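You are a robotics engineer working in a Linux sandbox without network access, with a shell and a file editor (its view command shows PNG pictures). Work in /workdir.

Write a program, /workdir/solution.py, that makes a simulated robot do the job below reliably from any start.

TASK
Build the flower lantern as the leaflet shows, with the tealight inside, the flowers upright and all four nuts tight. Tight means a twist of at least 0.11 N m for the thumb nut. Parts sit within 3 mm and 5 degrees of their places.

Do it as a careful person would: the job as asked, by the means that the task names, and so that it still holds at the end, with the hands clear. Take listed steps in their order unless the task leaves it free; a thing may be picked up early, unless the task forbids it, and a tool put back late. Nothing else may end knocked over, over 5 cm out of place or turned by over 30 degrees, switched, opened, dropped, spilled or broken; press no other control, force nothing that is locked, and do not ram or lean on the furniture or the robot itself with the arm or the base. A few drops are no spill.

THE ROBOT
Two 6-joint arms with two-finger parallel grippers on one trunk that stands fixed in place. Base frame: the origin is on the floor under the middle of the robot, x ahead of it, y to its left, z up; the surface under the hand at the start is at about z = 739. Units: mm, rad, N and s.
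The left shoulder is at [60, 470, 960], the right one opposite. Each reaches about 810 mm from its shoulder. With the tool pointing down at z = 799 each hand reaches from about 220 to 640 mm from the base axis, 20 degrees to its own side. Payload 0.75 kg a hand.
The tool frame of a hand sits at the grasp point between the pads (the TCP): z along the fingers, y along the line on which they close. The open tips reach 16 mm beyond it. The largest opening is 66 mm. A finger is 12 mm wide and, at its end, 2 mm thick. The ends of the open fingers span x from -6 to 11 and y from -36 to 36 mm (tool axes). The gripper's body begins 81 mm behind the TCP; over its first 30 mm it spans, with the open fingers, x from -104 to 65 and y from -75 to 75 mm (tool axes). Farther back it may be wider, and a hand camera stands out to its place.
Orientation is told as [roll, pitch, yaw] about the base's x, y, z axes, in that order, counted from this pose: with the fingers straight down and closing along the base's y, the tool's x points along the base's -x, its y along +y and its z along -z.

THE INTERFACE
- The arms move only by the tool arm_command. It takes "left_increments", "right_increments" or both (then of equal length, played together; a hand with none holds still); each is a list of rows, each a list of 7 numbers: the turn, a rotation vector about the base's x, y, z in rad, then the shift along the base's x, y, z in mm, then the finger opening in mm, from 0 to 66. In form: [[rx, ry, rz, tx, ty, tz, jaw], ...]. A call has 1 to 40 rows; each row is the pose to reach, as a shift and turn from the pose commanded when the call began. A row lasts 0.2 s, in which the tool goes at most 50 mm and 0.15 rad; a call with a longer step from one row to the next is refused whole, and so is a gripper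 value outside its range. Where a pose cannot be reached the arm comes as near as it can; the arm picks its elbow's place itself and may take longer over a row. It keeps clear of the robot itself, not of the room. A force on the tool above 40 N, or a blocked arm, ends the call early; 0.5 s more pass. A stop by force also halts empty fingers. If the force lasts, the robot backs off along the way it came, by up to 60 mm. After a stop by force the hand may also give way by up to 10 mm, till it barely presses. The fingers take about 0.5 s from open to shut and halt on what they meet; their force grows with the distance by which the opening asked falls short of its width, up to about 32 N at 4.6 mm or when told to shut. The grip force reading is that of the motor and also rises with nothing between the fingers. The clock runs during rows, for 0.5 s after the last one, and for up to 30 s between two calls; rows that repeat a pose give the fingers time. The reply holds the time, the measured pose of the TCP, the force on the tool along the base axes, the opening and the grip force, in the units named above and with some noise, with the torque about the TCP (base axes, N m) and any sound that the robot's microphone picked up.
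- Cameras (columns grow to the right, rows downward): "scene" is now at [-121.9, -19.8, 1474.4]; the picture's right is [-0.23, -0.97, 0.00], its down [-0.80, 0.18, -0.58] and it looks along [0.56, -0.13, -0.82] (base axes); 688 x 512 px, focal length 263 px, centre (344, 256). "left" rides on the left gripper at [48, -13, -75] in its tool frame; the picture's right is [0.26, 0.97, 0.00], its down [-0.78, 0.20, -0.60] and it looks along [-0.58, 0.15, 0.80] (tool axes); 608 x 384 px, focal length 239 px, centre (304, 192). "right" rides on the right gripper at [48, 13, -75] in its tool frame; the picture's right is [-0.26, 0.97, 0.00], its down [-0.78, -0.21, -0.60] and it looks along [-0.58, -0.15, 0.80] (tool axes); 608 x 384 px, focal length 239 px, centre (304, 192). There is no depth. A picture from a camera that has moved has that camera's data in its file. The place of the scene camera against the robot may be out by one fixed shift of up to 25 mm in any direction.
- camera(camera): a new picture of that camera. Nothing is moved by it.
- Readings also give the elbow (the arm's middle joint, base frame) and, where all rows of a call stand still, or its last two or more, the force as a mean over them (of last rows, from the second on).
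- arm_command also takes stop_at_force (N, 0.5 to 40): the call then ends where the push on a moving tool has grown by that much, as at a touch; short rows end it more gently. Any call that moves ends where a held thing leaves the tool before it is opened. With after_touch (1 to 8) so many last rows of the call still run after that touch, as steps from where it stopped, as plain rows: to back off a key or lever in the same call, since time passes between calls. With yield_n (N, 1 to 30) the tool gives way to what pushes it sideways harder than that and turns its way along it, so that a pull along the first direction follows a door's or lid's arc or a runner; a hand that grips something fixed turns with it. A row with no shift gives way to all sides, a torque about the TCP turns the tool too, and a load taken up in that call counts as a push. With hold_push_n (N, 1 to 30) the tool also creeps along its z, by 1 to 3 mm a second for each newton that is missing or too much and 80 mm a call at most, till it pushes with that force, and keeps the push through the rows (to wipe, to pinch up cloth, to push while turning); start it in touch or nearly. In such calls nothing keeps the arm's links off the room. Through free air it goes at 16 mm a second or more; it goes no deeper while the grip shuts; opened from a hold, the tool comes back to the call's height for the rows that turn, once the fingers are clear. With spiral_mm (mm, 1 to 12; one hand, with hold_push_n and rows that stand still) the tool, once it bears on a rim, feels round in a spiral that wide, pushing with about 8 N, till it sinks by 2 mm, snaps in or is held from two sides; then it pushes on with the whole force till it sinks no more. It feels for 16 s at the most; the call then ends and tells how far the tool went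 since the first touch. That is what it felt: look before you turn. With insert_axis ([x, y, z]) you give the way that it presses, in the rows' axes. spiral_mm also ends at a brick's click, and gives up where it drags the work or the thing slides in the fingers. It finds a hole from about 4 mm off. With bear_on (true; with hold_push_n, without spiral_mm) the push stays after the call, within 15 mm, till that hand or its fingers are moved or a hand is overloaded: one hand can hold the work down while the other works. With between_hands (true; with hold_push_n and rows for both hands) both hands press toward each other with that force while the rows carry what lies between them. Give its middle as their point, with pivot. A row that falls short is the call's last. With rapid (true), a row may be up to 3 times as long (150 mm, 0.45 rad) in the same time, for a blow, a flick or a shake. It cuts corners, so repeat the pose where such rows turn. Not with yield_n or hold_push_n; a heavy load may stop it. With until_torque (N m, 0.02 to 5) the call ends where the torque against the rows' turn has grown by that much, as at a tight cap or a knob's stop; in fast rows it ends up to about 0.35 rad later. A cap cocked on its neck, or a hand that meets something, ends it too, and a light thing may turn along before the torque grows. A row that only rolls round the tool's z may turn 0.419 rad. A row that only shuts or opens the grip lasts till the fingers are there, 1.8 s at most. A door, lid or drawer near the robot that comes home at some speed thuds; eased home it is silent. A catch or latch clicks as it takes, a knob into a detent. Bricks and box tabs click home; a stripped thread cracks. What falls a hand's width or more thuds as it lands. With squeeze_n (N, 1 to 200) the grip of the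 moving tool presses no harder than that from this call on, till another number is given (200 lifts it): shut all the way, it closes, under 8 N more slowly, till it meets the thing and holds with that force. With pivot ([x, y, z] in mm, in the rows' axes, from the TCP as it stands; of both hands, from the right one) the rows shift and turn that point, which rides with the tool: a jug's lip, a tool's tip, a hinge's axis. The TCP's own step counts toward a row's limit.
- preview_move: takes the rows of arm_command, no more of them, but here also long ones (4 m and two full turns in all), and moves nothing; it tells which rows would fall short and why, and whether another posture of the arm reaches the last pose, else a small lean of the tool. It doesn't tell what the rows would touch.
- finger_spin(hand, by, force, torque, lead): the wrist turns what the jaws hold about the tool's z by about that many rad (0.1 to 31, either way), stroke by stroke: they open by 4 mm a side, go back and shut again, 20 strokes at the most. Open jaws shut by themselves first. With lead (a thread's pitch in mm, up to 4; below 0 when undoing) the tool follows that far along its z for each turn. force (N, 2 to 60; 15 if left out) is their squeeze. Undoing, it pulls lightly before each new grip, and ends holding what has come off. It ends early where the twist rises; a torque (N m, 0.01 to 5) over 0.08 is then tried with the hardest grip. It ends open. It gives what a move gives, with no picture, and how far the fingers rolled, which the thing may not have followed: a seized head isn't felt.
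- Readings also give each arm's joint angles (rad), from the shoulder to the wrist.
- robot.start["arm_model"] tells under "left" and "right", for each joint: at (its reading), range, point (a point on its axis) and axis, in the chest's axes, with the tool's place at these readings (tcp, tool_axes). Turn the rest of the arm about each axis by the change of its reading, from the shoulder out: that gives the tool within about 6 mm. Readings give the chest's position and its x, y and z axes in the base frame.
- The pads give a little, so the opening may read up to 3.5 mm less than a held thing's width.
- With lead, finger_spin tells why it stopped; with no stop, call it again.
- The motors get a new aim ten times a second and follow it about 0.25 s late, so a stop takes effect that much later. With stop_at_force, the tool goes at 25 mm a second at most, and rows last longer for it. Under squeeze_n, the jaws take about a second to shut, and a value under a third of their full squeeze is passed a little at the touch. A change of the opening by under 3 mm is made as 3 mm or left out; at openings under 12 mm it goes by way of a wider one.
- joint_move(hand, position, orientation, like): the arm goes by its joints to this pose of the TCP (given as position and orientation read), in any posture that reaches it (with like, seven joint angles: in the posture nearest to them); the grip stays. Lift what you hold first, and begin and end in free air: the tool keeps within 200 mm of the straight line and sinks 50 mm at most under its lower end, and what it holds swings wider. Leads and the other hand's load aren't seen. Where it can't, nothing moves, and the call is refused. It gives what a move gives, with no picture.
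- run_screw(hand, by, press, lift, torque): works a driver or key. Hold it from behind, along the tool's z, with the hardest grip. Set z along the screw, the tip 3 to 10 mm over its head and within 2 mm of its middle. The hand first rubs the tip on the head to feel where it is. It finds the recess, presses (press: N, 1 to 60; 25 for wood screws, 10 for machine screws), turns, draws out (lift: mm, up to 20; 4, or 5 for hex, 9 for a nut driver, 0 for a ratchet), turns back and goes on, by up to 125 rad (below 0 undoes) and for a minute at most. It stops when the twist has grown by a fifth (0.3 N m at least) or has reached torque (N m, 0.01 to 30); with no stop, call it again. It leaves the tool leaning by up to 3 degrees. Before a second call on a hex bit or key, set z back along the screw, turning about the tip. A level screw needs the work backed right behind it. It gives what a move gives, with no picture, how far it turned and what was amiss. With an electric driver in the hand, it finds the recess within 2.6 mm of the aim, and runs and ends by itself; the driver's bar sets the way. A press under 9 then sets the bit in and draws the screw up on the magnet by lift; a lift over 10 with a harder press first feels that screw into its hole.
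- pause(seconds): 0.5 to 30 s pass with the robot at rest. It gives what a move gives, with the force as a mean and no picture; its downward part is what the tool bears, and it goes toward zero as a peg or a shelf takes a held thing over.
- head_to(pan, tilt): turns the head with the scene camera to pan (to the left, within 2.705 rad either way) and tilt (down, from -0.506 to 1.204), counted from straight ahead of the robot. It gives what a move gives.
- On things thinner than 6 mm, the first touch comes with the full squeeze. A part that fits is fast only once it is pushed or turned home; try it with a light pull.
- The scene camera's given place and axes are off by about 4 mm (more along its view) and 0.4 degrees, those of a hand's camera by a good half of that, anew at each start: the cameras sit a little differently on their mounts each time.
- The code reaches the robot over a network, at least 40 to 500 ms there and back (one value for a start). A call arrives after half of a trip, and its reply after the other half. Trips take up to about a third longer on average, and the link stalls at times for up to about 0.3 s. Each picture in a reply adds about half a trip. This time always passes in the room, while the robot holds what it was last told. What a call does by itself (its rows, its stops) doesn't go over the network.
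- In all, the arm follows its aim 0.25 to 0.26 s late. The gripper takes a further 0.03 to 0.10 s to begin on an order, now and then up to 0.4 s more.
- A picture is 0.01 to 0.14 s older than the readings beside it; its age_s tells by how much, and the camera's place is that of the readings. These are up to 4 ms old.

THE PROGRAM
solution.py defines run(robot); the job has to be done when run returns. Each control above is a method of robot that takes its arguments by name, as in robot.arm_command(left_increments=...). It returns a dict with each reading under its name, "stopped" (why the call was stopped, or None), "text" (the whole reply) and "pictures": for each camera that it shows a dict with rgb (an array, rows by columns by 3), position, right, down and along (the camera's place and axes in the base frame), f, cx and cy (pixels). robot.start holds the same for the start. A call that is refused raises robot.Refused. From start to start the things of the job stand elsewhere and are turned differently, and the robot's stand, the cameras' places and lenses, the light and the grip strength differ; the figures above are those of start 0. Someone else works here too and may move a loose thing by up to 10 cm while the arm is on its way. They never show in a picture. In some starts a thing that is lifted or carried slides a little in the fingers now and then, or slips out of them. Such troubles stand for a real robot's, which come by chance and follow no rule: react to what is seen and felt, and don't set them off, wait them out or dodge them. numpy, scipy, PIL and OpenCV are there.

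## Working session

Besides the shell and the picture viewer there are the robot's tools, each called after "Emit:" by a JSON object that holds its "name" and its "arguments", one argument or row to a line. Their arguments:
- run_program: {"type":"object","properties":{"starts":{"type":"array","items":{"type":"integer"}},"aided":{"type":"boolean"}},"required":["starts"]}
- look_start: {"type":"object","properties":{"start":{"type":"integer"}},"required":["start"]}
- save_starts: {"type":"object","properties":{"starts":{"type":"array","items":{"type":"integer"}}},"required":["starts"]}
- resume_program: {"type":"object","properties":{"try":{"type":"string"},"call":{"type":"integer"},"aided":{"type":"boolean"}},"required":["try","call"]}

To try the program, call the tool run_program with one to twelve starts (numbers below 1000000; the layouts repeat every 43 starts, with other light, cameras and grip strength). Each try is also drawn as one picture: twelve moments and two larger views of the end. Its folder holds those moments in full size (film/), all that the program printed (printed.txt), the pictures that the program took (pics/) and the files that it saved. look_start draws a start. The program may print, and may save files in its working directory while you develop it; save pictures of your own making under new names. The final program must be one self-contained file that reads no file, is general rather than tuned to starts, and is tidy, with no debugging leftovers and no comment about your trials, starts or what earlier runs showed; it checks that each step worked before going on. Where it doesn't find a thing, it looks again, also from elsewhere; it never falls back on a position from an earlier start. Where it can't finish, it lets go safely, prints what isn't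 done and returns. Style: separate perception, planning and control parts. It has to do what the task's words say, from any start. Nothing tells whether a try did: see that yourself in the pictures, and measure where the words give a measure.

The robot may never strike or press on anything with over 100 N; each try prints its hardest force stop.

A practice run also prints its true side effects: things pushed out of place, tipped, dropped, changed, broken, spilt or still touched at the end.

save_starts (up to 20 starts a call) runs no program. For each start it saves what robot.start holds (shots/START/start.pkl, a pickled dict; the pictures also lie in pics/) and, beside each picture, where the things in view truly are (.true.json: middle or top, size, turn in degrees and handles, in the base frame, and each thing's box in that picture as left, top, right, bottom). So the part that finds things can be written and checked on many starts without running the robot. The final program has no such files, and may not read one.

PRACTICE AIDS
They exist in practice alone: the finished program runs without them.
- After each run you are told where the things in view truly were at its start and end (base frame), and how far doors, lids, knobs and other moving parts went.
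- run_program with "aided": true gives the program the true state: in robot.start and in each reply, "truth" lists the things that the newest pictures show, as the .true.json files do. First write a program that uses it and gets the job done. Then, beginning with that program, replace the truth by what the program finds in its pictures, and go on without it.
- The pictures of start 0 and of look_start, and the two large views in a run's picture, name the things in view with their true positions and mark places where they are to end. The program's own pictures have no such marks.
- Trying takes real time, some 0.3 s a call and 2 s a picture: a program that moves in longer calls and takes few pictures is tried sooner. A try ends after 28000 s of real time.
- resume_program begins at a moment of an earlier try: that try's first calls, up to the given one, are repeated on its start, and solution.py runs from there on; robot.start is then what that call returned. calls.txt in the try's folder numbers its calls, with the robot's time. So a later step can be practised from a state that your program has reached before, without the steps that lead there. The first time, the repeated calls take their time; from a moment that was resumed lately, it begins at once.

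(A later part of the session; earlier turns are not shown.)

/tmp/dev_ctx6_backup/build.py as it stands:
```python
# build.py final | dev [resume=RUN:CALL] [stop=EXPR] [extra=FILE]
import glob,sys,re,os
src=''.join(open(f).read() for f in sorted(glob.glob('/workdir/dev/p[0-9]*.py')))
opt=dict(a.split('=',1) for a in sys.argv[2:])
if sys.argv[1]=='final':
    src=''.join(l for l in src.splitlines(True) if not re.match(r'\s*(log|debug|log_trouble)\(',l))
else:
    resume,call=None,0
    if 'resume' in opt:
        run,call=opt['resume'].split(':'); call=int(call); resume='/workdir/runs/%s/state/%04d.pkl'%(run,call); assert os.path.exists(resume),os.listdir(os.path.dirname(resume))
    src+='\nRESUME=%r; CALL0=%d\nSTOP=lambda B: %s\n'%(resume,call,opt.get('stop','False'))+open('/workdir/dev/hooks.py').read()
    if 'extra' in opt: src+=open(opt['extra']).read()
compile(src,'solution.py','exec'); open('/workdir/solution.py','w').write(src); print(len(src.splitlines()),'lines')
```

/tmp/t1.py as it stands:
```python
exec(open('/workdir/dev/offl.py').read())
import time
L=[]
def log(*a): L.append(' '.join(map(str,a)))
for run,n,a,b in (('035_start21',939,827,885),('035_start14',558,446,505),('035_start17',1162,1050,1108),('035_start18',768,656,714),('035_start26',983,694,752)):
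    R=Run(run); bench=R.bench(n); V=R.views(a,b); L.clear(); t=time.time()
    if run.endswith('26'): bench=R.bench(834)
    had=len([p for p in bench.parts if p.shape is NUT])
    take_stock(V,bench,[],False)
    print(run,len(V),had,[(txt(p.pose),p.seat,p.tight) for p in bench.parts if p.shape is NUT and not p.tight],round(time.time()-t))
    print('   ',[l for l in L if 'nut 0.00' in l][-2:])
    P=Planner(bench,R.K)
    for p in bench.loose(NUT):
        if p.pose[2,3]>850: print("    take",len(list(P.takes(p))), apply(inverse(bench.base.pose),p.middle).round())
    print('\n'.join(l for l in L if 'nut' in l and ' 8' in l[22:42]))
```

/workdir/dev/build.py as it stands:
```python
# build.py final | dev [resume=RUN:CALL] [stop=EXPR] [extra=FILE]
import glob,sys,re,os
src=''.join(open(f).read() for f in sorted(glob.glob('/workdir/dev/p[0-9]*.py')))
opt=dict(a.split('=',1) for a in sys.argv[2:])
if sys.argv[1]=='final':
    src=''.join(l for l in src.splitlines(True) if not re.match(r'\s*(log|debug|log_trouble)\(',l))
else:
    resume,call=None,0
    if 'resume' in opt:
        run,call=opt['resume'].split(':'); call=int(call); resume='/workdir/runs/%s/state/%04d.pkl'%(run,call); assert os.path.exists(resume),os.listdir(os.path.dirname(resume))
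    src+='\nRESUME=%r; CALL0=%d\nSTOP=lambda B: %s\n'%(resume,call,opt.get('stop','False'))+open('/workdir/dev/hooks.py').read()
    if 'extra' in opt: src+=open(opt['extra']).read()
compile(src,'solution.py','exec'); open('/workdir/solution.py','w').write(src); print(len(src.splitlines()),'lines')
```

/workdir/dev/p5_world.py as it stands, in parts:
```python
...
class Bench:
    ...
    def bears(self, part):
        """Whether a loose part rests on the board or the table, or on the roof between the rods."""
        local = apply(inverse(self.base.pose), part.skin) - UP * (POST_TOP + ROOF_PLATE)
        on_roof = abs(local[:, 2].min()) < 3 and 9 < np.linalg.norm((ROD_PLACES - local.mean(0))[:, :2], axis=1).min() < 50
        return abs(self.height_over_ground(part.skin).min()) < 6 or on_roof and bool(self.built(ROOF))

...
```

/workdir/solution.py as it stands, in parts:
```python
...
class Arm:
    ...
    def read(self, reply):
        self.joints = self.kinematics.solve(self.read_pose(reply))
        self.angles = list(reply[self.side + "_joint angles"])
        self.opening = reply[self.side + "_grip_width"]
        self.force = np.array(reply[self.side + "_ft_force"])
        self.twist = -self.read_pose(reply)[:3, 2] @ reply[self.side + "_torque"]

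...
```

```bash
cd /workdir && export OMP_NUM_THREADS=1 OPENBLAS_NUM_THREADS=1 && python3 - <<'E'
from dev.sub import sub
sub('p5_world.py','on_roof = abs(local[:, 2].min()) < 3 and 9 <','on_roof = abs(local[:, 2].min()) < 5 and 6 <')
E
python3 /tmp/t1.py | grep "^035\|take" | cut -c1-200; cat dev/smoke.py | head -60; time python3 dev/smoke.py 31 2>&1 | tail -5
```

```text
035_start21 26 3 [('(319.00 7.33 872.34 yaw 25.68 tilt 93.25)', None, False)] 7
    take 20 [-26.  53. 121.]
035_start14 26 3 [('(566.15 25.17 753.35 yaw 0.00 tilt 1.65)', None, False), ('(404.10 -237.81 752.65 yaw -0.00 tilt 0.65)', None, False), ('(337.13 -296.26 748.68 yaw 0.76 tilt 45.80)', None, False),
    take 0 [ 20.  19. 119.]
035_start17 26 3 [('(333.20 -142.63 869.39 yaw 13.46 tilt 89.19)', None, False)] 7
    take 22 [-43. -51. 121.]
035_start18 26 3 [('(326.34 -196.51 756.01 yaw 44.82 tilt 1.80)', None, False), ('(303.52 -42.26 875.29 yaw 5.69 tilt 91.88)', None, False)] 7
    take 18 [-42.  32. 121.]
035_start26 26 3 [('(284.11 -256.35 746.54 yaw -0.03 tilt 1.49)', None, False), ('(287.76 -187.10 755.27 yaw 1.00 tilt 90.94)', None, False), ('(311.58 -53.08 868.54 yaw -5.59 tilt 88.08)', None, Fals
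    take 0 [-20.  17. 121.]
# offline smoke test of the skills with an ideal kinematic robot and perfect fits
import sys; ARGS=sys.argv[1:]; sys.argv=['x']; __name__='m'
src=open('/workdir/dev/plansim.py').read()
exec(src[:src.index('class FakeArm')]); exec(src[src.index('def layout'):src.index('MAPS=')].replace('Builder(None)','Builder(ROBOT)'))
VERB='-v' in ARGS
debug=lambda *a:None
class Refused(Exception): pass
class Robot:
    Refused=Refused
    def __init__(s):
        s.start=pickle.load(open('/workdir/shots/0/start.pkl','rb')); s.rep=dict(s.start); s.t=0; s.n=0
        s.K={k:Kinematics((60,470*SIDES[k],960),np.eye(4)) for k in SIDES}
        s.order={k:pose(s.rep[k+'_position'],tool_axes(*s.rep[k+'_orientation'])) for k in SIDES}; s.q={k:s.K[k].solve(s.order[k]) for k in SIDES}; s.turn=0
    def go(s,k,T):
        c=s.K[k].solve(T); assert c is not None,'unreachable command'
        w=s.K[k].weight_arms(s.q[k]); half=Arm.FRICTION+Arm.LOAD_FRICTION*abs(w); mid=c+Arm.SAG*w
        assert abs(c-s.q[k]).max()<1.0 or s.n<3,(c,s.q[k])
        q=np.clip(s.q[k],mid-half,mid+half); s.turn+=max(0,q[5]-s.q[k][5])*(B.hands[k].arm.jaw==0 and getattr(B.hands[k],'part',0) in (None,) ); s.q[k]=q; P=s.K[k].forward(q)
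        s.rep[k+'_position']=P[:3,3].tolist(); s.rep[k+'_orientation']=Rotation.from_matrix(P[:3,:3]@POINTING_DOWN).as_euler('xyz').tolist()
        s.rep[k+'_torque']=[0,0,min(0.25,max(0,(s.turn-32)*2))]; s.rep['stopped']=None
    def joint_move(s,hand,position,orientation,like): s.order[hand]=pose(position,tool_axes(*orientation)); s.go(hand,s.order[hand]); return dict(s.rep)
    def arm_command(s,until_torque=None,squeeze_n=None,**kw):
        (name,rows),=kw.items(); k=name.split('_')[0]; assert 1<=len(rows)<=40; o=last=s.order[k]; s.n+=1; s.t+=0.2*len(rows)+0.75
        for r in rows:
            T=moved(o,np.r_[r[3:6],r[:3]]); d=difference(T,last); roll=np.linalg.norm(d[:3])<0.3 and np.linalg.norm(np.cross(d[3:],last[:3,2]))<1e-6
            assert np.linalg.norm(d[:3])<=50 and np.linalg.norm(d[3:])<=(0.419 if roll else 0.15),d
            last=T; s.go(k,T)
        s.order[k]=last; s.rep[k+'_grip_width']=rows[-1][6] or 17.0
        if rows[-1][6]>28: s.turn=0
        return dict(s.rep)
    def camera(s,camera):
        s.t+=0.4; p=dict(s.start['pictures'][camera]); K=B.hands[camera].arm.kinematics; C=K.forward(s.q[camera])@K.mount
        p.update(position=C[:3,3],right=C[:3,0],down=C[:3,1],along=C[:3,2]); return dict(pictures={camera:p})
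fit_shape=lambda shape,guess,spread,*a,**k: Fit(guess,spread,0.95,500)
Hand.holds=lambda s,w: True; 
def signs_of_reversal(v,T):
    p=[h.part for h in B.hands.values() if h.part][0]
    if abs(unit(apply(inverse(T),v.eye)-NUT.middle)[2])<0.5: return 0.0
    return 1.0 if getattr(p,'wrong',False) else -1.0
_take,_put=Hand.take,Hand.put
def take(s,part,grip):
    t0=np.degrees(tilt_of(part.pose)); _take(s,part,grip)
    if s.grip is not grip: part.wrong=False
    if part.shape is NUT and '-n' in ARGS: print('  take',s.side,'tilt %.0f'%t0,'grip %.0f -> %.0f'%(np.degrees(grip.tilt),np.degrees(s.grip.tilt)),'lean %.0f'%np.degrees(np.arccos(-s.arm.tool[2,2])),part.pose[:2,3].round())
def put(s,places):
    p=s.part; _lg=s.let_go
    def lg(): s.carry(); s.info='released at %.0f lean %.0f'%(np.degrees(tilt_of(p.pose)),np.degrees(np.arccos(-s.arm.tool[2,2]))); _lg()
    s.let_go=lg; _put(s,places); del s.let_go
    if p.shape is NUT and '-n' in ARGS: print('  put',s.info,'-> %.0f'%np.degrees(tilt_of(p.pose)),p.pose[:3,3].round())
Hand.take,Hand.put=take,put
for n in [int(a) for a in ARGS if a.isdigit()]:
    ROBOT=Robot(); B=layout(n); B.look_round=lambda: None; t=time.time()
    for p in B.bench.loose(NUT): p.wrong=any(q['name']=='thumb nut' and q['tilt']>80 and np.linalg.norm(p.middle-q['centre'])<3 for q in truth(n))
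    log_trouble=lambda: __import__('traceback').print_exc()
    B.work((Trouble,)); B.finish((Trouble,)); print(n,B.undone(),'calls',ROBOT.n,'sim %.0f'%ROBOT.t,'%.0fs'%(time.time()-t),flush=True)
Trouble: the nut doesn't get tight.
Trouble: the nut doesn't get tight.
Trouble: the nut doesn't get tight.
Trouble: the nut doesn't get tight.
31 ['3 x nut not built in', 'a nut not tight'] calls 2350 sim 2693 43s
real	0m43.444s
user	0m43.117s
sys	0m0.303s
```

```bash
cd /workdir && export OMP_NUM_THREADS=1 OPENBLAS_NUM_THREADS=1 && sed -i 's/rows\[-1\]\[6\]>28/rows[-1][6]>33.5/' dev/smoke.py && python3 dev/smoke.py 31 40 2>&1 | tail -5; python3 dev/build.py dev "stop=SPY.t>1650"; python3 -c "import ast;ast.parse(open('solution.py').read())"
```

```text
31 [] calls 525 sim 981 45s
40 [] calls 525 sim 989 41s
2586 lines
```

Emit:
{"name": "run_program", "arguments": {
  "starts": [31,32,33,36,37,38,39,40,41,42,152,153],
  "aided": true
}}

```text
start 31: the program ran to its end; ended at 1481 s after 943 calls; force stops 0; side effects: none; picture: runs/036_start31/film.png
truly, at the start (base frame, mm): lantern base middle [503.0, -81.0, 810.0], turned 109.0 degrees; battery tealight middle [337.0, -60.0, 768.0], turned 11.0 degrees; lantern roof middle [382.0, 123.0, 771.0], turned 41.0 degrees; grooved post middle [575.0, 205.0, 796.0], turned -90.0 degrees; flower pane middle [545.0, -190.0, 793.0], turned 0.0 degrees; grooved post middle [575.0, 133.0, 796.0], turned -90.0 degrees; flower pane middle [545.0, -246.0, 793.0], turned 0.0 degrees; grooved post middle [500.0, 205.0, 796.0], turned -90.0 degrees; flower pane middle [545.0, -302.0, 793.0], turned 0.0 degrees; grooved post middle [500.0, 133.0, 796.0], turned -90.0 degrees; flower pane middle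 [545.0, -358.0, 793.0], turned 0.0 degrees; thumb nut middle [621.0, -196.0, 757.0], turned 126.0 degrees; thumb nut middle [400.0, -170.0, 756.0], turned 38.0 degrees; thumb nut middle [355.0, -377.0, 756.0], turned 121.0 degrees; thumb nut middle [481.0, -308.0, 756.0], turned 174.0 degrees; lantern making board middle [475.0, -70.0, 752.0], turned -90.0 degrees
truly, at the end (base frame, mm): lantern base middle [403.0, -126.0, 809.0], turned 104.0 degrees; lantern roof middle [402.0, -125.0, 877.0], turned 13.0 degrees; grooved post middle [433.0, -78.0, 810.0], turned -167.0 degrees; flower pane middle [413.0, -165.0, 812.0], turned 14.0 degrees; grooved post middle [374.0, -175.0, 810.0], turned -166.0 degrees; flower pane middle [394.0, -88.0, 812.0], turned 14.0 degrees; grooved post middle [355.0, -97.0, 810.0], turned -167.0 degrees; flower pane middle [365.0, -136.0, 812.0], turned 104.0 degrees; thumb nut middle [374.0, -174.0, 868.0], turned 82.0 degrees; thumb nut middle [433.0, -78.0, 868.0], turned -162.0 degrees; thumb nut middle [451.0, -155.0, 868.0], turned -26.0 degrees; thumb nut middle [355.0, -97.0, 868.0], turned -44.0 degrees; large blue mat middle [405.0, -560.0, 740.0], turned 174.0 degrees
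Trouble: the nut is not where it was.
The lantern is built.
calls 943 sim 1481 real 3722 cpu 111

start 32: the program ran to its end; ended at 1140 s after 908 calls; force stops 0; side effects: none; picture: runs/036_start32/film.png
truly, at the start (base frame, mm): lantern base middle [475.0, -20.0, 810.0], turned -90.0 degrees; battery tealight middle [399.0, 149.0, 768.0], turned -156.0 degrees; lantern roof middle [316.0, -46.0, 771.0], turned 81.0 degrees; grooved post middle [525.0, 255.0, 796.0], turned -90.0 degrees; flower pane middle [495.0, -140.0, 793.0], turned 0.0 degrees; grooved post middle [525.0, 183.0, 796.0], turned -90.0 degrees; flower pane middle [495.0, -196.0, 793.0], turned 0.0 degrees; grooved post middle [450.0, 255.0, 796.0], turned -90.0 degrees; flower pane middle [495.0, -252.0, 793.0], turned 0.0 degrees; grooved post middle [450.0, 183.0, 796.0], turned -90.0 degrees; flower pane middle [495.0, -308.0, 793.0], turned 0.0 degrees; thumb nut middle [422.0, -183.0, 756.0], turned 73.0 degrees; thumb nut middle [312.0, -176.0, 756.0], turned 83.0 degrees; thumb nut middle [350.0, -230.0, 756.0], turned -90.0 degrees; thumb nut middle [315.0, -315.0, 756.0], turned -170.0 degrees; lantern making board middle [425.0, -20.0, 752.0], turned -90.0 degrees
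truly, at the end (base frame, mm): lantern base middle [344.0, -35.0, 809.0], turned -142.0 degrees; lantern roof middle [344.0, -34.0, 877.0], turned 37.0 degrees; grooved post middle [288.0, -27.0, 810.0], turned -142.0 degrees; grooved post middle [352.0, 22.0, 810.0], turned -142.0 degrees; flower pane middle [320.0, -2.0, 812.0], turned 38.0 degrees; flower pane middle [312.0, -59.0, 812.0], turned 128.0 degrees; grooved post middle [337.0, -91.0, 810.0], turned -141.0 degrees; thumb nut middle [400.0, -42.0, 868.0], turned -5.0 degrees; thumb nut middle [337.0, -91.0, 868.0], turned 21.0 degrees; thumb nut middle [351.0, 21.0, 868.0], turned 46.0 degrees; thumb nut middle [288.0, -27.0, 867.0], turned 46.0 degrees; large blue mat middle [355.0, -510.0, 740.0], turned 174.0 degrees; bag of wadding middle [424.0, -749.0, 775.0]
The lantern is built.
calls 908 sim 1140 real 3258 cpu 99

start 33: the program ran to its end; ended at 1068 s after 778 calls; force stops 0; side effects: none; picture: runs/036_start33/film.png
truly, at the start (base frame, mm): lantern base middle [358.0, -49.0, 810.0], turned -165.0 degrees; battery tealight middle [422.0, 107.0, 769.0], turned 22.0 degrees; lantern roof middle [300.0, 182.0, 771.0], turned 145.0 degrees; grooved post middle [475.0, 255.0, 796.0], turned -90.0 degrees; flower pane middle [445.0, -140.0, 793.0], turned 0.0 degrees; grooved post middle [475.0, 183.0, 796.0], turned -90.0 degrees; flower pane middle [445.0, -196.0, 793.0], turned 0.0 degrees; grooved post middle [400.0, 255.0, 796.0], turned -90.0 degrees; flower pane middle [445.0, -252.0, 793.0], turned 0.0 degrees; grooved post middle [400.0, 183.0, 796.0], turned -90.0 degrees; flower pane middle [445.0, -308.0, 793.0], turned 0.0 degrees; thumb nut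 middle [520.0, 35.0, 757.0], turned 156.0 degrees; thumb nut middle [368.0, -177.0, 756.0], turned 97.0 degrees; thumb nut middle [335.0, -278.0, 756.0], turned -122.0 degrees; thumb nut middle [274.0, -281.0, 756.0], turned -117.0 degrees; lantern making board middle [375.0, -20.0, 752.0], turned -90.0 degrees
truly, at the end (base frame, mm): lantern base middle [312.0, -13.0, 809.0], turned -176.0 degrees; lantern roof middle [312.0, -13.0, 877.0], turned 94.0 degrees; grooved post middle [355.0, -50.0, 810.0], turned -176.0 degrees; grooved post middle [349.0, 30.0, 810.0], turned -176.0 degrees; flower pane middle [272.0, -15.0, 812.0], turned 94.0 degrees; grooved post middle [275.0, -56.0, 810.0], turned -178.0 degrees; grooved post middle [269.0, 25.0, 810.0], turned -176.0 degrees; flower pane middle [352.0, -10.0, 812.0], turned 94.0 degrees; thumb nut middle [348.0, 30.0, 868.0], turned 52.0 degrees; thumb nut middle [354.0, -50.0, 868.0], turned -80.0 degrees; thumb nut middle [274.0, -55.0, 868.0], turned 118.0 degrees; thumb nut middle [269.0, 24.0, 868.0], turned 54.0 degrees; large blue mat middle [305.0, -510.0, 740.0], turned 174.0 degrees; bag of wadding middle [374.0, -749.0, 775.0]; large blue mat middle [580.0, -413.0, 740.0], turned 177.0 degrees
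The lantern is built.
calls 778 sim 1068 real 2931 cpu 91

start 36: the program ran to its end; ended at 1191 s after 889 calls; force stops 0; side effects: none; picture: runs/036_start36/film.png
truly, at the start (base frame, mm): lantern base middle [525.0, -20.0, 810.0], turned -90.0 degrees; battery tealight middle [307.0, -65.0, 763.0], turned -43.0 degrees; lantern roof middle [394.0, 96.0, 771.0], turned 180.0 degrees; grooved post middle [575.0, 255.0, 796.0], turned -90.0 degrees; flower pane middle [545.0, -140.0, 793.0], turned 0.0 degrees; grooved post middle [575.0, 183.0, 796.0], turned -90.0 degrees; flower pane middle [545.0, -196.0, 793.0], turned 0.0 degrees; grooved post middle [500.0, 255.0, 796.0], turned -90.0 degrees; flower pane middle [545.0, -252.0, 793.0], turned 0.0 degrees; grooved post middle [500.0, 183.0, 796.0], turned -90.0 degrees; flower pane middle [545.0, -308.0, 793.0], turned 0.0 degrees; thumb nut middle [621.0, -174.0, 757.0], turned -99.0 degrees; thumb nut middle [332.0, -170.0, 756.0], turned 170.0 degrees; thumb nut middle [407.0, -322.0, 756.0], turned -116.0 degrees; thumb nut middle [619.0, -253.0, 757.0], turned -23.0 degrees; lantern making board middle [475.0, -20.0, 752.0], turned -90.0 degrees
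truly, at the end (base frame, mm): lantern base middle [391.0, -153.0, 809.0], turned -86.0 degrees; battery tealight middle [392.0, -153.0, 788.0], turned -6.0 degrees; lantern roof middle [392.0, -153.0, 877.0], turned -86.0 degrees; grooved post middle [435.0, -190.0, 810.0], turned -176.0 degrees; flower pane middle [395.0, -193.0, 812.0], turned 5.0 degrees; grooved post middle [348.0, -117.0, 810.0], turned -176.0 degrees; flower pane middle [352.0, -156.0, 812.0], turned 95.0 degrees; grooved post middle [354.0, -197.0, 810.0], turned -86.0 degrees; flower pane middle [388.0, -113.0, 812.0], turned 5.0 degrees; grooved post middle [428.0, -111.0, 810.0], turned -86.0 degrees; flower pane middle [432.0, -151.0, 812.0], turned 95.0 degrees; thumb nut middle [428.0, -110.0, 868.0], turned -135.0 degrees; thumb nut middle [348.0, -116.0, 868.0], turned 90.0 degrees; thumb nut middle [434.0, -190.0, 868.0], turned 38.0 degrees; thumb nut middle [354.0, -196.0, 868.0], turned 30.0 degrees; large blue mat middle [405.0, -510.0, 740.0], turned 174.0 degrees
The lantern is built.
calls 889 sim 1191 real 3123 cpu 110

start 37: the program ran to its end; ended at 1021 s after 708 calls; force stops 0; side effects: none; picture: runs/036_start37/film.png
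truly, at the start (base frame, mm): lantern base middle [502.0, 82.0, 810.0], turned 67.0 degrees; battery tealight middle [379.0, 205.0, 768.0], turned 137.0 degrees; lantern roof middle [377.0, 360.0, 771.0], turned -99.0 degrees; grooved post middle [575.0, 355.0, 796.0], turned -90.0 degrees; flower pane middle [545.0, -40.0, 793.0], turned 0.0 degrees; grooved post middle [575.0, 283.0, 796.0], turned -90.0 degrees; flower pane middle [545.0, -96.0, 793.0], turned 0.0 degrees; grooved post middle [500.0, 355.0, 796.0], turned -90.0 degrees; flower pane middle [545.0, -152.0, 793.0], turned 0.0 degrees; grooved post middle [500.0, 283.0, 796.0], turned -90.0 degrees; flower pane middle [545.0, -208.0, 793.0], turned 0.0 degrees; thumb nut middle [317.0, -40.0, 750.0], turned 107.0 degrees; thumb nut middle [363.0, 14.0, 756.0], turned 154.0 degrees; thumb nut middle [464.0, -193.0, 756.0], turned -5.0 degrees; thumb nut middle [462.0, -129.0, 756.0], turned 153.0 degrees; bag of wadding middle [474.0, -649.0, 775.0]
truly, at the end (base frame, mm): lantern base middle [387.0, -113.0, 809.0], turned 121.0 degrees; battery tealight middle [388.0, -114.0, 788.0], turned -131.0 degrees; lantern roof middle [377.0, 359.0, 771.0], turned -99.0 degrees; grooved post middle [442.0, -127.0, 810.0], turned -60.0 degrees; flower pane middle [546.0, -42.0, 793.0], turned 0.0 degrees; grooved post middle [401.0, -59.0, 810.0], turned -58.0 degrees; flower pane middle [546.0, -98.0, 793.0], turned 0.0 degrees; grooved post middle [373.0, -169.0, 816.0], turned -101.0 degrees; flower pane middle [433.0, -204.0, 784.0], turned 0.0 degrees; grooved post middle [332.0, -100.0, 810.0], turned -57.0 degrees; flower pane middle [421.0, -92.0, 812.0], turned 121.0 degrees; thumb nut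 middle [354.0, -281.0, 745.0], turned 158.0 degrees; thumb nut middle [401.0, -279.0, 745.0], turned 127.0 degrees; thumb nut middle [491.0, -279.0, 745.0], turned 55.0 degrees; thumb nut middle [535.0, -280.0, 745.0], turned -175.0 degrees; large blue mat middle [405.0, -410.0, 740.0], turned 174.0 degrees
Trouble: the lantern is not where it was.
Trouble: the pane jams.
Trouble: the pane can't be put down as it is held.
Trouble: the pane can't be put down as it is held.
Trouble: the pane can't be put down as it is held.
Trouble: the pane can't be put down as it is held.
Not done: 3 x pane not built in, 1 x roof not built in, 4 x nut not built in.
calls 708 sim 1021 real 2046 cpu 120

start 38: the program ran to its end; ended at 1292 s after 965 calls; force stops 0; side effects: none; picture: runs/036_start38/film.png
truly, at the start (base frame, mm): lantern base middle [446.0, -92.0, 810.0], turned -169.0 degrees; battery tealight middle [501.0, 22.0, 769.0], turned 33.0 degrees; lantern roof middle [293.0, 118.0, 771.0], turned 96.0 degrees; grooved post middle [525.0, 205.0, 796.0], turned -90.0 degrees; flower pane middle [495.0, -190.0, 793.0], turned 0.0 degrees; grooved post middle [525.0, 133.0, 796.0], turned -90.0 degrees; flower pane middle [495.0, -246.0, 793.0], turned 0.0 degrees; grooved post middle [450.0, 205.0, 796.0], turned -90.0 degrees; flower pane middle [495.0, -302.0, 793.0], turned 0.0 degrees; grooved post middle [450.0, 133.0, 796.0], turned -90.0 degrees; flower pane middle [495.0, -358.0, 793.0], turned 0.0 degrees; thumb nut middle [284.0, -208.0, 756.0], turned 14.0 degrees; thumb nut middle [299.0, -91.0, 756.0], turned 50.0 degrees; thumb nut middle [415.0, -329.0, 756.0], turned 176.0 degrees; thumb nut middle [295.0, -306.0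, 756.0], turned -72.0 degrees; lantern making board middle [425.0, -70.0, 752.0], turned -90.0 degrees
truly, at the end (base frame, mm): lantern base middle [340.0, -57.0, 809.0], turned 178.0 degrees; lantern roof middle [340.0, -56.0, 877.0], turned 88.0 degrees; grooved post middle [299.0, -95.0, 810.0], turned 179.0 degrees; flower pane middle [300.0, -55.0, 812.0], turned 88.0 degrees; grooved post middle [302.0, -15.0, 810.0], turned 178.0 degrees; grooved post middle [379.0, -98.0, 810.0], turned 176.0 degrees; thumb nut middle [378.0, -98.0, 868.0], turned 166.0 degrees; thumb nut middle [301.0, -15.0, 868.0], turned -126.0 degrees; thumb nut middle [381.0, -18.0, 868.0], turned -21.0 degrees; thumb nut middle [298.0, -95.0, 868.0], turned 55.0 degrees; large blue mat middle [355.0, -560.0, 740.0], turned 174.0 degrees
Trouble: the tealight is not where it was.
The lantern is built.
calls 965 sim 1292 real 3307 cpu 132

start 39: the program ran to its end; ended at 1215 s after 939 calls; force stops 0; side effects: none; picture: runs/036_start39/film.png
truly, at the start (base frame, mm): lantern base middle [425.0, -20.0, 810.0], turned -90.0 degrees; battery tealight middle [209.0, -99.0, 763.0], turned -145.0 degrees; lantern roof middle [308.0, 255.0, 771.0], turned 74.0 degrees; grooved post middle [475.0, 255.0, 796.0], turned -90.0 degrees; flower pane middle [445.0, -140.0, 793.0], turned 0.0 degrees; grooved post middle [475.0, 183.0, 796.0], turned -90.0 degrees; flower pane middle [445.0, -196.0, 793.0], turned 0.0 degrees; grooved post middle [400.0, 255.0, 796.0], turned -90.0 degrees; flower pane middle [445.0, -252.0, 793.0], turned 0.0 degrees; grooved post middle [400.0, 183.0, 796.0], turned -90.0 degrees; flower pane middle [445.0, -308.0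, 793.0], turned 0.0 degrees; thumb nut middle [393.0, 102.0, 756.0], turned -82.0 degrees; thumb nut middle [295.0, -215.0, 756.0], turned -171.0 degrees; thumb nut middle [280.0, -254.0, 756.0], turned -72.0 degrees; thumb nut middle [386.0, -246.0, 756.0], turned -169.0 degrees; lantern making board middle [375.0, -20.0, 752.0], turned -90.0 degrees
truly, at the end (base frame, mm): lantern base middle [307.0, -29.0, 809.0], turned -141.0 degrees; lantern roof middle [307.0, -28.0, 877.0], turned 38.0 degrees; grooved post middle [363.0, -35.0, 810.0], turned -142.0 degrees; grooved post middle [251.0, -23.0, 810.0], turned -139.0 degrees; flower pane middle [282.0, 2.0, 812.0], turned 39.0 degrees; grooved post middle [313.0, 27.0, 810.0], turned -143.0 degrees; flower pane middle [276.0, -55.0, 812.0], turned 129.0 degrees; grooved post middle [301.0, -85.0, 810.0], turned -51.0 degrees; flower pane middle [338.0, -4.0, 812.0], turned 129.0 degrees; thumb nut middle [313.0, 27.0, 868.0], turned 27.0 degrees; thumb nut middle [363.0, -35.0, 868.0], turned -1.0 degrees; thumb nut middle [251.0, -23.0, 868.0], turned 106.0 degrees; thumb nut middle [300.0, -85.0, 868.0], turned -41.0 degrees; large blue mat middle [305.0, -510.0, 740.0], turned 174.0 degrees; bag of wadding middle [374.0, -749.0, 775.0]; large blue mat middle [580.0, -413.0, 740.0], turned 177.0 degrees
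Trouble: the left arm was stopped: stopped in row 4 (left hand): the held thing left the tool; the commanded pose is now the measured one.
The lantern is built.
calls 939 sim 1215 real 3115 cpu 109

start 40: the program ran to its end; ended at 1363 s after 887 calls; force stops 0; side effects: none; picture: runs/036_start40/film.png
truly, at the start (base frame, mm): lantern base middle [475.0, 30.0, 810.0], turned -90.0 degrees; battery tealight middle [542.0, 364.0, 764.0], turned 35.0 degrees; lantern roof middle [325.0, 274.0, 771.0], turned 159.0 degrees; grooved post middle [525.0, 305.0, 796.0], turned -90.0 degrees; flower pane middle [495.0, -90.0, 793.0], turned 0.0 degrees; grooved post middle [525.0, 233.0, 796.0], turned -90.0 degrees; flower pane middle [495.0, -146.0, 793.0], turned 0.0 degrees; grooved post middle [450.0, 305.0, 796.0], turned -90.0 degrees; flower pane middle [495.0, -202.0, 793.0], turned 0.0 degrees; grooved post middle [450.0, 233.0, 796.0], turned -90.0 degrees; flower pane middle [495.0, -258.0, 793.0], turned 0.0 degrees; thumb nut middle [281.0, -308.0, 748.0], turned 22.0 degrees; thumb nut middle [332.0, 72.0, 756.0], turned 69.0 degrees; thumb nut middle [406.0, -203.0, 756.0], turned -76.0 degrees; thumb nut middle [349.0, -175.0, 756.0], turned -142.0 degrees; lantern making board middle [425.0, 30.0, 752.0], turned -90.0 degrees
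truly, at the end (base frame, mm): lantern base middle [353.0, -49.0, 809.0], turned -121.0 degrees; lantern roof middle [353.0, -49.0, 877.0], turned 149.0 degrees; flower pane middle [319.0, -29.0, 812.0], turned 59.0 degrees; grooved post middle [339.0, 6.0, 810.0], turned -120.0 degrees; grooved post middle [367.0, -104.0, 810.0], turned -121.0 degrees; flower pane middle [332.0, -84.0, 812.0], turned -31.0 degrees; grooved post middle [298.0, -63.0, 810.0], turned -121.0 degrees; thumb nut middle [298.0, -63.0, 868.0], turned -171.0 degrees; thumb nut middle [339.0, 6.0, 868.0], turned -151.0 degrees; thumb nut middle [367.0, -104.0, 868.0], turned 44.0 degrees; thumb nut middle [408.0, -35.0, 868.0], turned 102.0 degrees; large blue mat middle [355.0, -460.0, 740.0], turned 174.0 degrees; bag of wadding middle [424.0, -699.0, 775.0]; grey parts tray middle [110.0, -620.0, 645.0], turned 180.0 degrees
Trouble: the nut is not where it was.
The lantern is built.
calls 887 sim 1363 real 3367 cpu 106

start 41: the program ran to its end; ended at 1264 s after 965 calls; force stops 0; side effects: none; picture: runs/036_start41/film.png
truly, at the start (base frame, mm): lantern base middle [475.0, 30.0, 810.0], turned -90.0 degrees; battery tealight middle [584.0, 49.0, 767.0], turned 63.0 degrees; lantern roof middle [310.0, 162.0, 771.0], turned 12.0 degrees; grooved post middle [525.0, 305.0, 796.0], turned -90.0 degrees; flower pane middle [495.0, -90.0, 793.0], turned 0.0 degrees; grooved post middle [525.0, 233.0, 796.0], turned -90.0 degrees; flower pane middle [495.0, -146.0, 793.0], turned 0.0 degrees; grooved post middle [450.0, 305.0, 796.0], turned -90.0 degrees; flower pane middle [495.0, -202.0, 793.0], turned 0.0 degrees; grooved post middle [450.0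, 233.0, 796.0], turned -90.0 degrees; flower pane middle [495.0, -258.0, 793.0], turned 0.0 degrees; thumb nut middle [301.0, -52.0, 756.0], turned 83.0 degrees; thumb nut middle [301.0, -162.0, 756.0], turned -144.0 degrees; thumb nut middle [351.0, -277.0, 756.0], turned -44.0 degrees; thumb nut middle [399.0, -176.0, 756.0], turned -13.0 degrees; lantern making board middle [425.0, 30.0, 752.0], turned -90.0 degrees
truly, at the end (base frame, mm): lantern base middle [351.0, -48.0, 809.0], turned -151.0 degrees; lantern roof middle [350.0, -47.0, 877.0], turned -61.0 degrees; flower pane middle [331.0, -13.0, 812.0], turned 29.0 degrees; grooved post middle [366.0, 7.0, 810.0], turned -151.0 degrees; grooved post middle [296.0, -32.0, 810.0], turned -150.0 degrees; flower pane middle [316.0, -68.0, 812.0], turned -60.0 degrees; grooved post middle [336.0, -102.0, 810.0], turned -150.0 degrees; thumb nut middle [296.0, -32.0, 868.0], turned -80.0 degrees; thumb nut middle [366.0, 7.0, 868.0], turned 39.0 degrees; thumb nut middle [405.0, -63.0, 868.0], turned 113.0 degrees; thumb nut middle [335.0, -102.0, 868.0], turned 46.0 degrees; large blue mat middle [355.0, -460.0, 740.0], turned 174.0 degrees; bag of wadding middle [424.0, -699.0, 775.0]; grey parts tray middle [110.0, -620.0, 645.0], turned 180.0 degrees; foam sheet pack middle [105.0, -730.0, 688.0], turned 180.0 degrees
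Trouble: the grip missed the nut.
The lantern is built.
calls 965 sim 1264 real 3183 cpu 114

start 42: the program ran to its end; ended at 1556 s after 1002 calls; force stops 0; side effects: none; picture: runs/036_start42/film.png
truly, at the start (base frame, mm): lantern base middle [513.0, -101.0, 810.0], turned -80.0 degrees; battery tealight middle [432.0, 234.0, 768.0], turned 136.0 degrees; lantern roof middle [350.0, -1.0, 771.0], turned 87.0 degrees; grooved post middle [575.0, 205.0, 796.0], turned -90.0 degrees; flower pane middle [545.0, -190.0, 793.0], turned 0.0 degrees; grooved post middle [575.0, 133.0, 796.0], turned -90.0 degrees; flower pane middle [545.0, -246.0, 793.0], turned 0.0 degrees; grooved post middle [500.0, 205.0, 796.0], turned -90.0 degrees; flower pane middle [545.0, -302.0, 793.0], turned 0.0 degrees; grooved post middle [500.0, 133.0, 796.0], turned -90.0 degrees; flower pane middle [545.0, -358.0, 793.0], turned 0.0 degrees; thumb nut middle [495.0, 76.0, 756.0], turned 152.0 degrees; thumb nut middle [539.0, 75.0, 756.0], turned 71.0 degrees; thumb nut middle [480.0, -268.0, 756.0], turned 117.0 degrees; thumb nut middle [447.0, -328.0, 756.0], turned -109.0 degrees; lantern making board middle [475.0, -70.0, 752.0], turned -90.0 degrees
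truly, at the end (base frame, mm): lantern base middle [395.0, -156.0, 809.0], turned -94.0 degrees; lantern roof middle [395.0, -155.0, 877.0], turned 85.0 degrees; grooved post middle [438.0, -119.0, 810.0], turned 176.0 degrees; flower pane middle [392.0, -195.0, 812.0], turned -4.0 degrees; grooved post middle [351.0, -192.0, 810.0], turned 175.0 degrees; flower pane middle [354.0, -152.0, 812.0], turned 85.0 degrees; grooved post middle [431.0, -198.0, 810.0], turned -93.0 degrees; flower pane middle [398.0, -115.0, 812.0], turned -5.0 degrees; grooved post middle [357.0, -112.0, 810.0], turned 175.0 degrees; thumb nut middle [437.0, -119.0, 868.0], turned -55.0 degrees; thumb nut middle [351.0, -192.0, 868.0], turned -42.0 degrees; thumb nut middle [357.0, -113.0, 868.0], turned 5.0 degrees; thumb nut middle [431.0, -199.0, 868.0], turned 155.0 degrees; large blue mat middle [405.0, -560.0, 740.0], turned 174.0 degrees
The lantern is built.
calls 1002 sim 1556 real 4035 cpu 120

start 152: the program ran to its end; ended at 1685 s after 1048 calls; force stops 0; side effects: none; picture: runs/036_start152/film.png
truly, at the start (base frame, mm): lantern base middle [425.0, -20.0, 810.0], turned -90.0 degrees; battery tealight middle [540.0, -110.0, 765.0], turned -177.0 degrees; lantern roof middle [305.0, 281.0, 771.0], turned 19.0 degrees; grooved post middle [475.0, 255.0, 796.0], turned -90.0 degrees; flower pane middle [445.0, -140.0, 793.0], turned 0.0 degrees; grooved post middle [475.0, 183.0, 796.0], turned -90.0 degrees; flower pane middle [445.0, -196.0, 793.0], turned 0.0 degrees; grooved post middle [400.0, 255.0, 796.0], turned -90.0 degrees; flower pane middle [445.0, -252.0, 793.0], turned 0.0 degrees; grooved post middle [400.0, 183.0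, 796.0], turned -90.0 degrees; flower pane middle [445.0, -308.0, 793.0], turned 0.0 degrees; thumb nut middle [217.0, -113.0, 750.0], turned 86.0 degrees; thumb nut middle [380.0, -118.0, 756.0], turned 48.0 degrees; thumb nut middle [538.0, -252.0, 751.0], turned -89.0 degrees; thumb nut middle [538.0, -297.0, 751.0], turned -84.0 degrees; lantern making board middle [375.0, -20.0, 752.0], turned -90.0 degrees
truly, at the end (base frame, mm): lantern base middle [330.0, 6.0, 810.0], turned -76.0 degrees; lantern roof middle [330.0, 7.0, 877.0], turned 13.0 degrees; grooved post middle [300.0, -42.0, 810.0], turned -167.0 degrees; flower pane middle [291.0, -3.0, 812.0], turned 103.0 degrees; grooved post middle [282.0, 36.0, 810.0], turned -166.0 degrees; thumb nut middle [240.0, -320.0, 759.0], turned 60.0 degrees; thumb nut middle [281.0, 36.0, 868.0], turned 135.0 degrees; lantern making board middle [376.0, -19.0, 752.0], turned -90.0 degrees; grey silicone mat middle [479.0, -3.0, 741.0], turned 180.0 degrees; large blue mat middle [305.0, -510.0, 740.0], turned 174.0 degrees; bag of wadding middle [374.0, -749.0, 775.0]; large blue mat middle [580.0, -413.0, 740.0], turned 177.0 degrees; lantern leaflet middle [685.0, -60.0, 874.0], turned -90.0 degrees
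Trouble: the grip missed the nut.
stopped
calls 1048 sim 1684 real 3904 cpu 144

start 153: the program ran to its end; ended at 1486 s after 1112 calls; force stops 0; side effects: none; picture: runs/036_start153/film.png
truly, at the start (base frame, mm): lantern base middle [460.0, -2.0, 810.0], turned -14.0 degrees; battery tealight middle [587.0, 189.0, 766.0], turned 38.0 degrees; lantern roof middle [342.0, 288.0, 771.0], turned -73.0 degrees; grooved post middle [525.0, 305.0, 796.0], turned -90.0 degrees; flower pane middle [495.0, -90.0, 793.0], turned 0.0 degrees; grooved post middle [525.0, 233.0, 796.0], turned -90.0 degrees; flower pane middle [495.0, -146.0, 793.0], turned 0.0 degrees; grooved post middle [450.0, 305.0, 796.0], turned -90.0 degrees; flower pane middle [495.0, -202.0, 793.0], turned 0.0 degrees; grooved post middle [450.0, 233.0, 796.0], turned -90.0 degrees; flower pane middle [495.0, -258.0, 793.0], turned 0.0 degrees; thumb nut middle [329.0, 22.0, 756.0], turned -105.0 degrees; thumb nut middle [573.0, -37.0, 757.0], turned -54.0 degrees; thumb nut middle [425.0, -247.0, 756.0], turned -17.0 degrees; thumb nut middle [605.0, -272.0, 747.0], turned 111.0 degrees; lantern making board middle [425.0, 30.0, 752.0], turned -90.0 degrees
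truly, at the end (base frame, mm): lantern base middle [350.0, -76.0, 809.0], turned -46.0 degrees; lantern roof middle [349.0, -76.0, 877.0], turned -136.0 degrees; grooved post middle [406.0, -77.0, 810.0], turned -136.0 degrees; flower pane middle [378.0, -105.0, 812.0], turned 44.0 degrees; grooved post middle [351.0, -20.0, 810.0], turned -135.0 degrees; flower pane middle [323.0, -48.0, 812.0], turned 44.0 degrees; grooved post middle [294.0, -75.0, 810.0], turned -136.0 degrees; flower pane middle [322.0, -104.0, 812.0], turned 134.0 degrees; grooved post middle [349.0, -133.0, 810.0], turned -136.0 degrees; thumb nut middle [351.0, -20.0, 868.0], turned -176.0 degrees; thumb nut middle [294.0, -75.0, 867.0], turned -79.0 degrees; thumb nut middle [407.0, -77.0, 868.0], turned 127.0 degrees; thumb nut middle [349.0, -133.0, 868.0], turned 174.0 degrees; large blue mat middle [355.0, -460.0, 740.0], turned 174.0 degrees; bag of wadding middle [424.0, -699.0, 775.0]; grey parts tray middle [110.0, -620.0, 645.0], turned 180.0 degrees
Trouble: the lantern is not where it was.
Trouble: the grip missed the nut.
The lantern is built.
calls 1112 sim 1486 real 3790 cpu 152
```

```bash
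cd /workdir; cp solution.py /tmp/sol036.py; mkdir -p keep036 && cp dev/p*.py keep036/; grep -n "BUILD\|DRAG\|SHIFT\|TROUBLE\|at seat" runs/036_start37/log.txt | cut -c1-190; cat runs/036_start37/watch.txt
```

```text
22:  62   85 BUILD tealight (370.4 208.8 748.6 yaw 0.0 tilt 0.7) seat 0 left 5
43:  86  143    at seat tealight 0 [ 0.8 -0.3  0.5  4.2 -0.4  0. ] 0.88 295
45:  86  143 BUILD post (564.4 362.0 748.9 yaw 1.3 tilt 0.4) seat 3 left 30
73: 118  184    at seat post 3 [ 0.1  0.1  0.   0.9 -1.9 -0.7] 0.94 772
75: 118  184 BUILD post (565.7 289.9 748.5 yaw 90.6 tilt 0.3) seat 0 left 25
103: 147  219    at seat post 0 [-0.5  0.1  0.4  0.3  0.7 -1.7] 0.93 764
105: 147  219 BUILD post (489.5 361.1 748.6 yaw 90.7 tilt 0.4) seat 2 left 15
133: 182  261    at seat post 2 [ -0.7  -0.2   0.9  -1.    0.8 -20.5] 0.91 653
135: 182  261 BUILD post (490.6 288.8 748.3 yaw 90.5 tilt 0.4) seat 1 left 5
163: 215  299    at seat post 1 [-1.3 -0.1  1.6 -2.8  1.5  8.3] 0.91 510
165: 215  299 SHIFT nut (316.5 -36.4 744.5 yaw -0.1 tilt 48.0) -> (353.7 -275.8 738.4 yaw 0.8 tilt 0.0) right -50 5.4
180: 233  332 SHIFT nut (458.6 -123.7 748.9 yaw -0.0 tilt 0.5) -> (533.7 -273.1 738.4 yaw 0.8 tilt 0.0) right 0 6.3
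195: 251  361 SHIFT nut (461.3 -187.4 749.2 yaw 0.0 tilt 1.1) -> (488.7 -273.8 738.4 yaw 0.8 tilt 0.0) right 0 7.3
210: 268  390 SHIFT nut (357.3 17.8 749.0 yaw -0.0 tilt 0.8) -> (398.7 -275.1 738.4 yaw 0.8 tilt 0.0) right 5 8.2
225: 285  416 DRAG (501.3 85.2 747.3 yaw -22.5 tilt 0.2) [-100. -220.    0.] 14 of 14 right [-40. -40.  85.] 30
251: 309  451 TROUBLE <run_path>.Trouble: the lantern is not where it was ['work', 'step', 'step', 'move_lantern', 'drag', 'locate_lantern']
265: 368  536 DRAG (370.3 -100.1 747.9 yaw 24.1 tilt 0.2) [20.  0.  0.] 2 of 2 right [ 40. -40.  85.] 0
274: 385  567 BUILD pane (542.8 -199.3 749.0 yaw 0.8 tilt 3.2) seat 3 right 5
299: 415  605    at seat pane 3 [ 0.4  0.   0.8  1.9 -2.3 -0.7] 0.96 334
301: 415  605 BUILD pane (541.8 -143.3 748.9 yaw 0.8 tilt 3.2) seat 1 right 10
397: 519  733 TROUBLE <run_path>.Trouble: the pane jams ['work', 'step', 'step', 'build', 'lower']
406: 578  819 TROUBLE <run_path>.Trouble: the pane can't be put down as it is held ['work', 'step', 'step', 'go_on_with', 'set_down', 'put']
415: 636  907 TROUBLE <run_path>.Trouble: the pane can't be put down as it is held ['work', 'step', 'step', 'go_on_with', 'set_down', 'put']
424: 694  994 TROUBLE <run_path>.Trouble: the pane can't be put down as it is held ['work', 'step', 'step', 'go_on_with', 'set_down', 'put']
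74 131 ight 28.0 1
75 133 ight 16.0 1
77 134 ight 14.0 1
79 136 ight 11.0 1
81 138 ight 5.0 1
82 139 ight 3.0 1
109 175 post@-90 19.0 1
110 176 post@-90 13.0 1
112 178 post@-45 10.0 1
113 179 post@-45 0.0 1
115 181 base 2.0 1
137 209 post@-90 0.0 0
137 209 post@0 18.0 1
138 210 post@0 12.0 1
140 212 post@0 8.0 1
142 214 post@0 1.0 1
170 249 post@-135 19.0 1
171 250 post@-135 11.0 1
173 252 post@-135 9.0 1
176 254 post@-180 9.0 1
177 256 post@-135 0.0 0
204 288 post@135 17.0 1
205 290 post@135 13.0 1
207 292 post@135 8.0 1
209 293 post@90 8.0 1
210 295 post@-180 0.0 0
210 295 post@90 0.0 0
213 297 post@135 0.0 0
292 428 post@-180 2.0 1
294 431 post@-135 3.0 1
296 434 base 0.0 0
296 434 post@-135 5.0 1
304 446 post@-90 6.0 1
409 597 pane@45 54.0 0
410 599 pane@45 16.0 0
411 601 pane@45 -1.0 0
509 722 base 6.0 6
509 722 ight 8.0 6
509 722 post@0 1.0 6
509 722 post@90 10.0 6
509 722 post@-90 7.0 6
509 722 post@180 10.0 6
509 722 pane@45 5.0 6
511 724 base 0.0 0
511 724 ight 2.0 0
511 724 post@0 0.0 0
511 724 post@90 0.0 0
511 724 post@-90 6.0 0
511 724 post@180 0.0 0
511 724 pane@45 -1.0 0
516 729 base 4.0 4
516 729 ight 6.0 4
516 729 post@0 2.0 4
516 729 post@90 7.0 4
516 729 post@-90 7.0 4
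516 729 post@180 6.0 4
516 729 pane@45 4.0 4
518 731 post@180 8.0 5
519 733 post@-90 7.0 6
523 738 base 0.0 0
523 738 ight 2.0 0
523 738 post@0 0.0 0
523 738 post@90 0.0 0
523 738 post@-90 6.0 0
523 738 post@180 0.0 0
523 738 pane@45 -1.0 0
```

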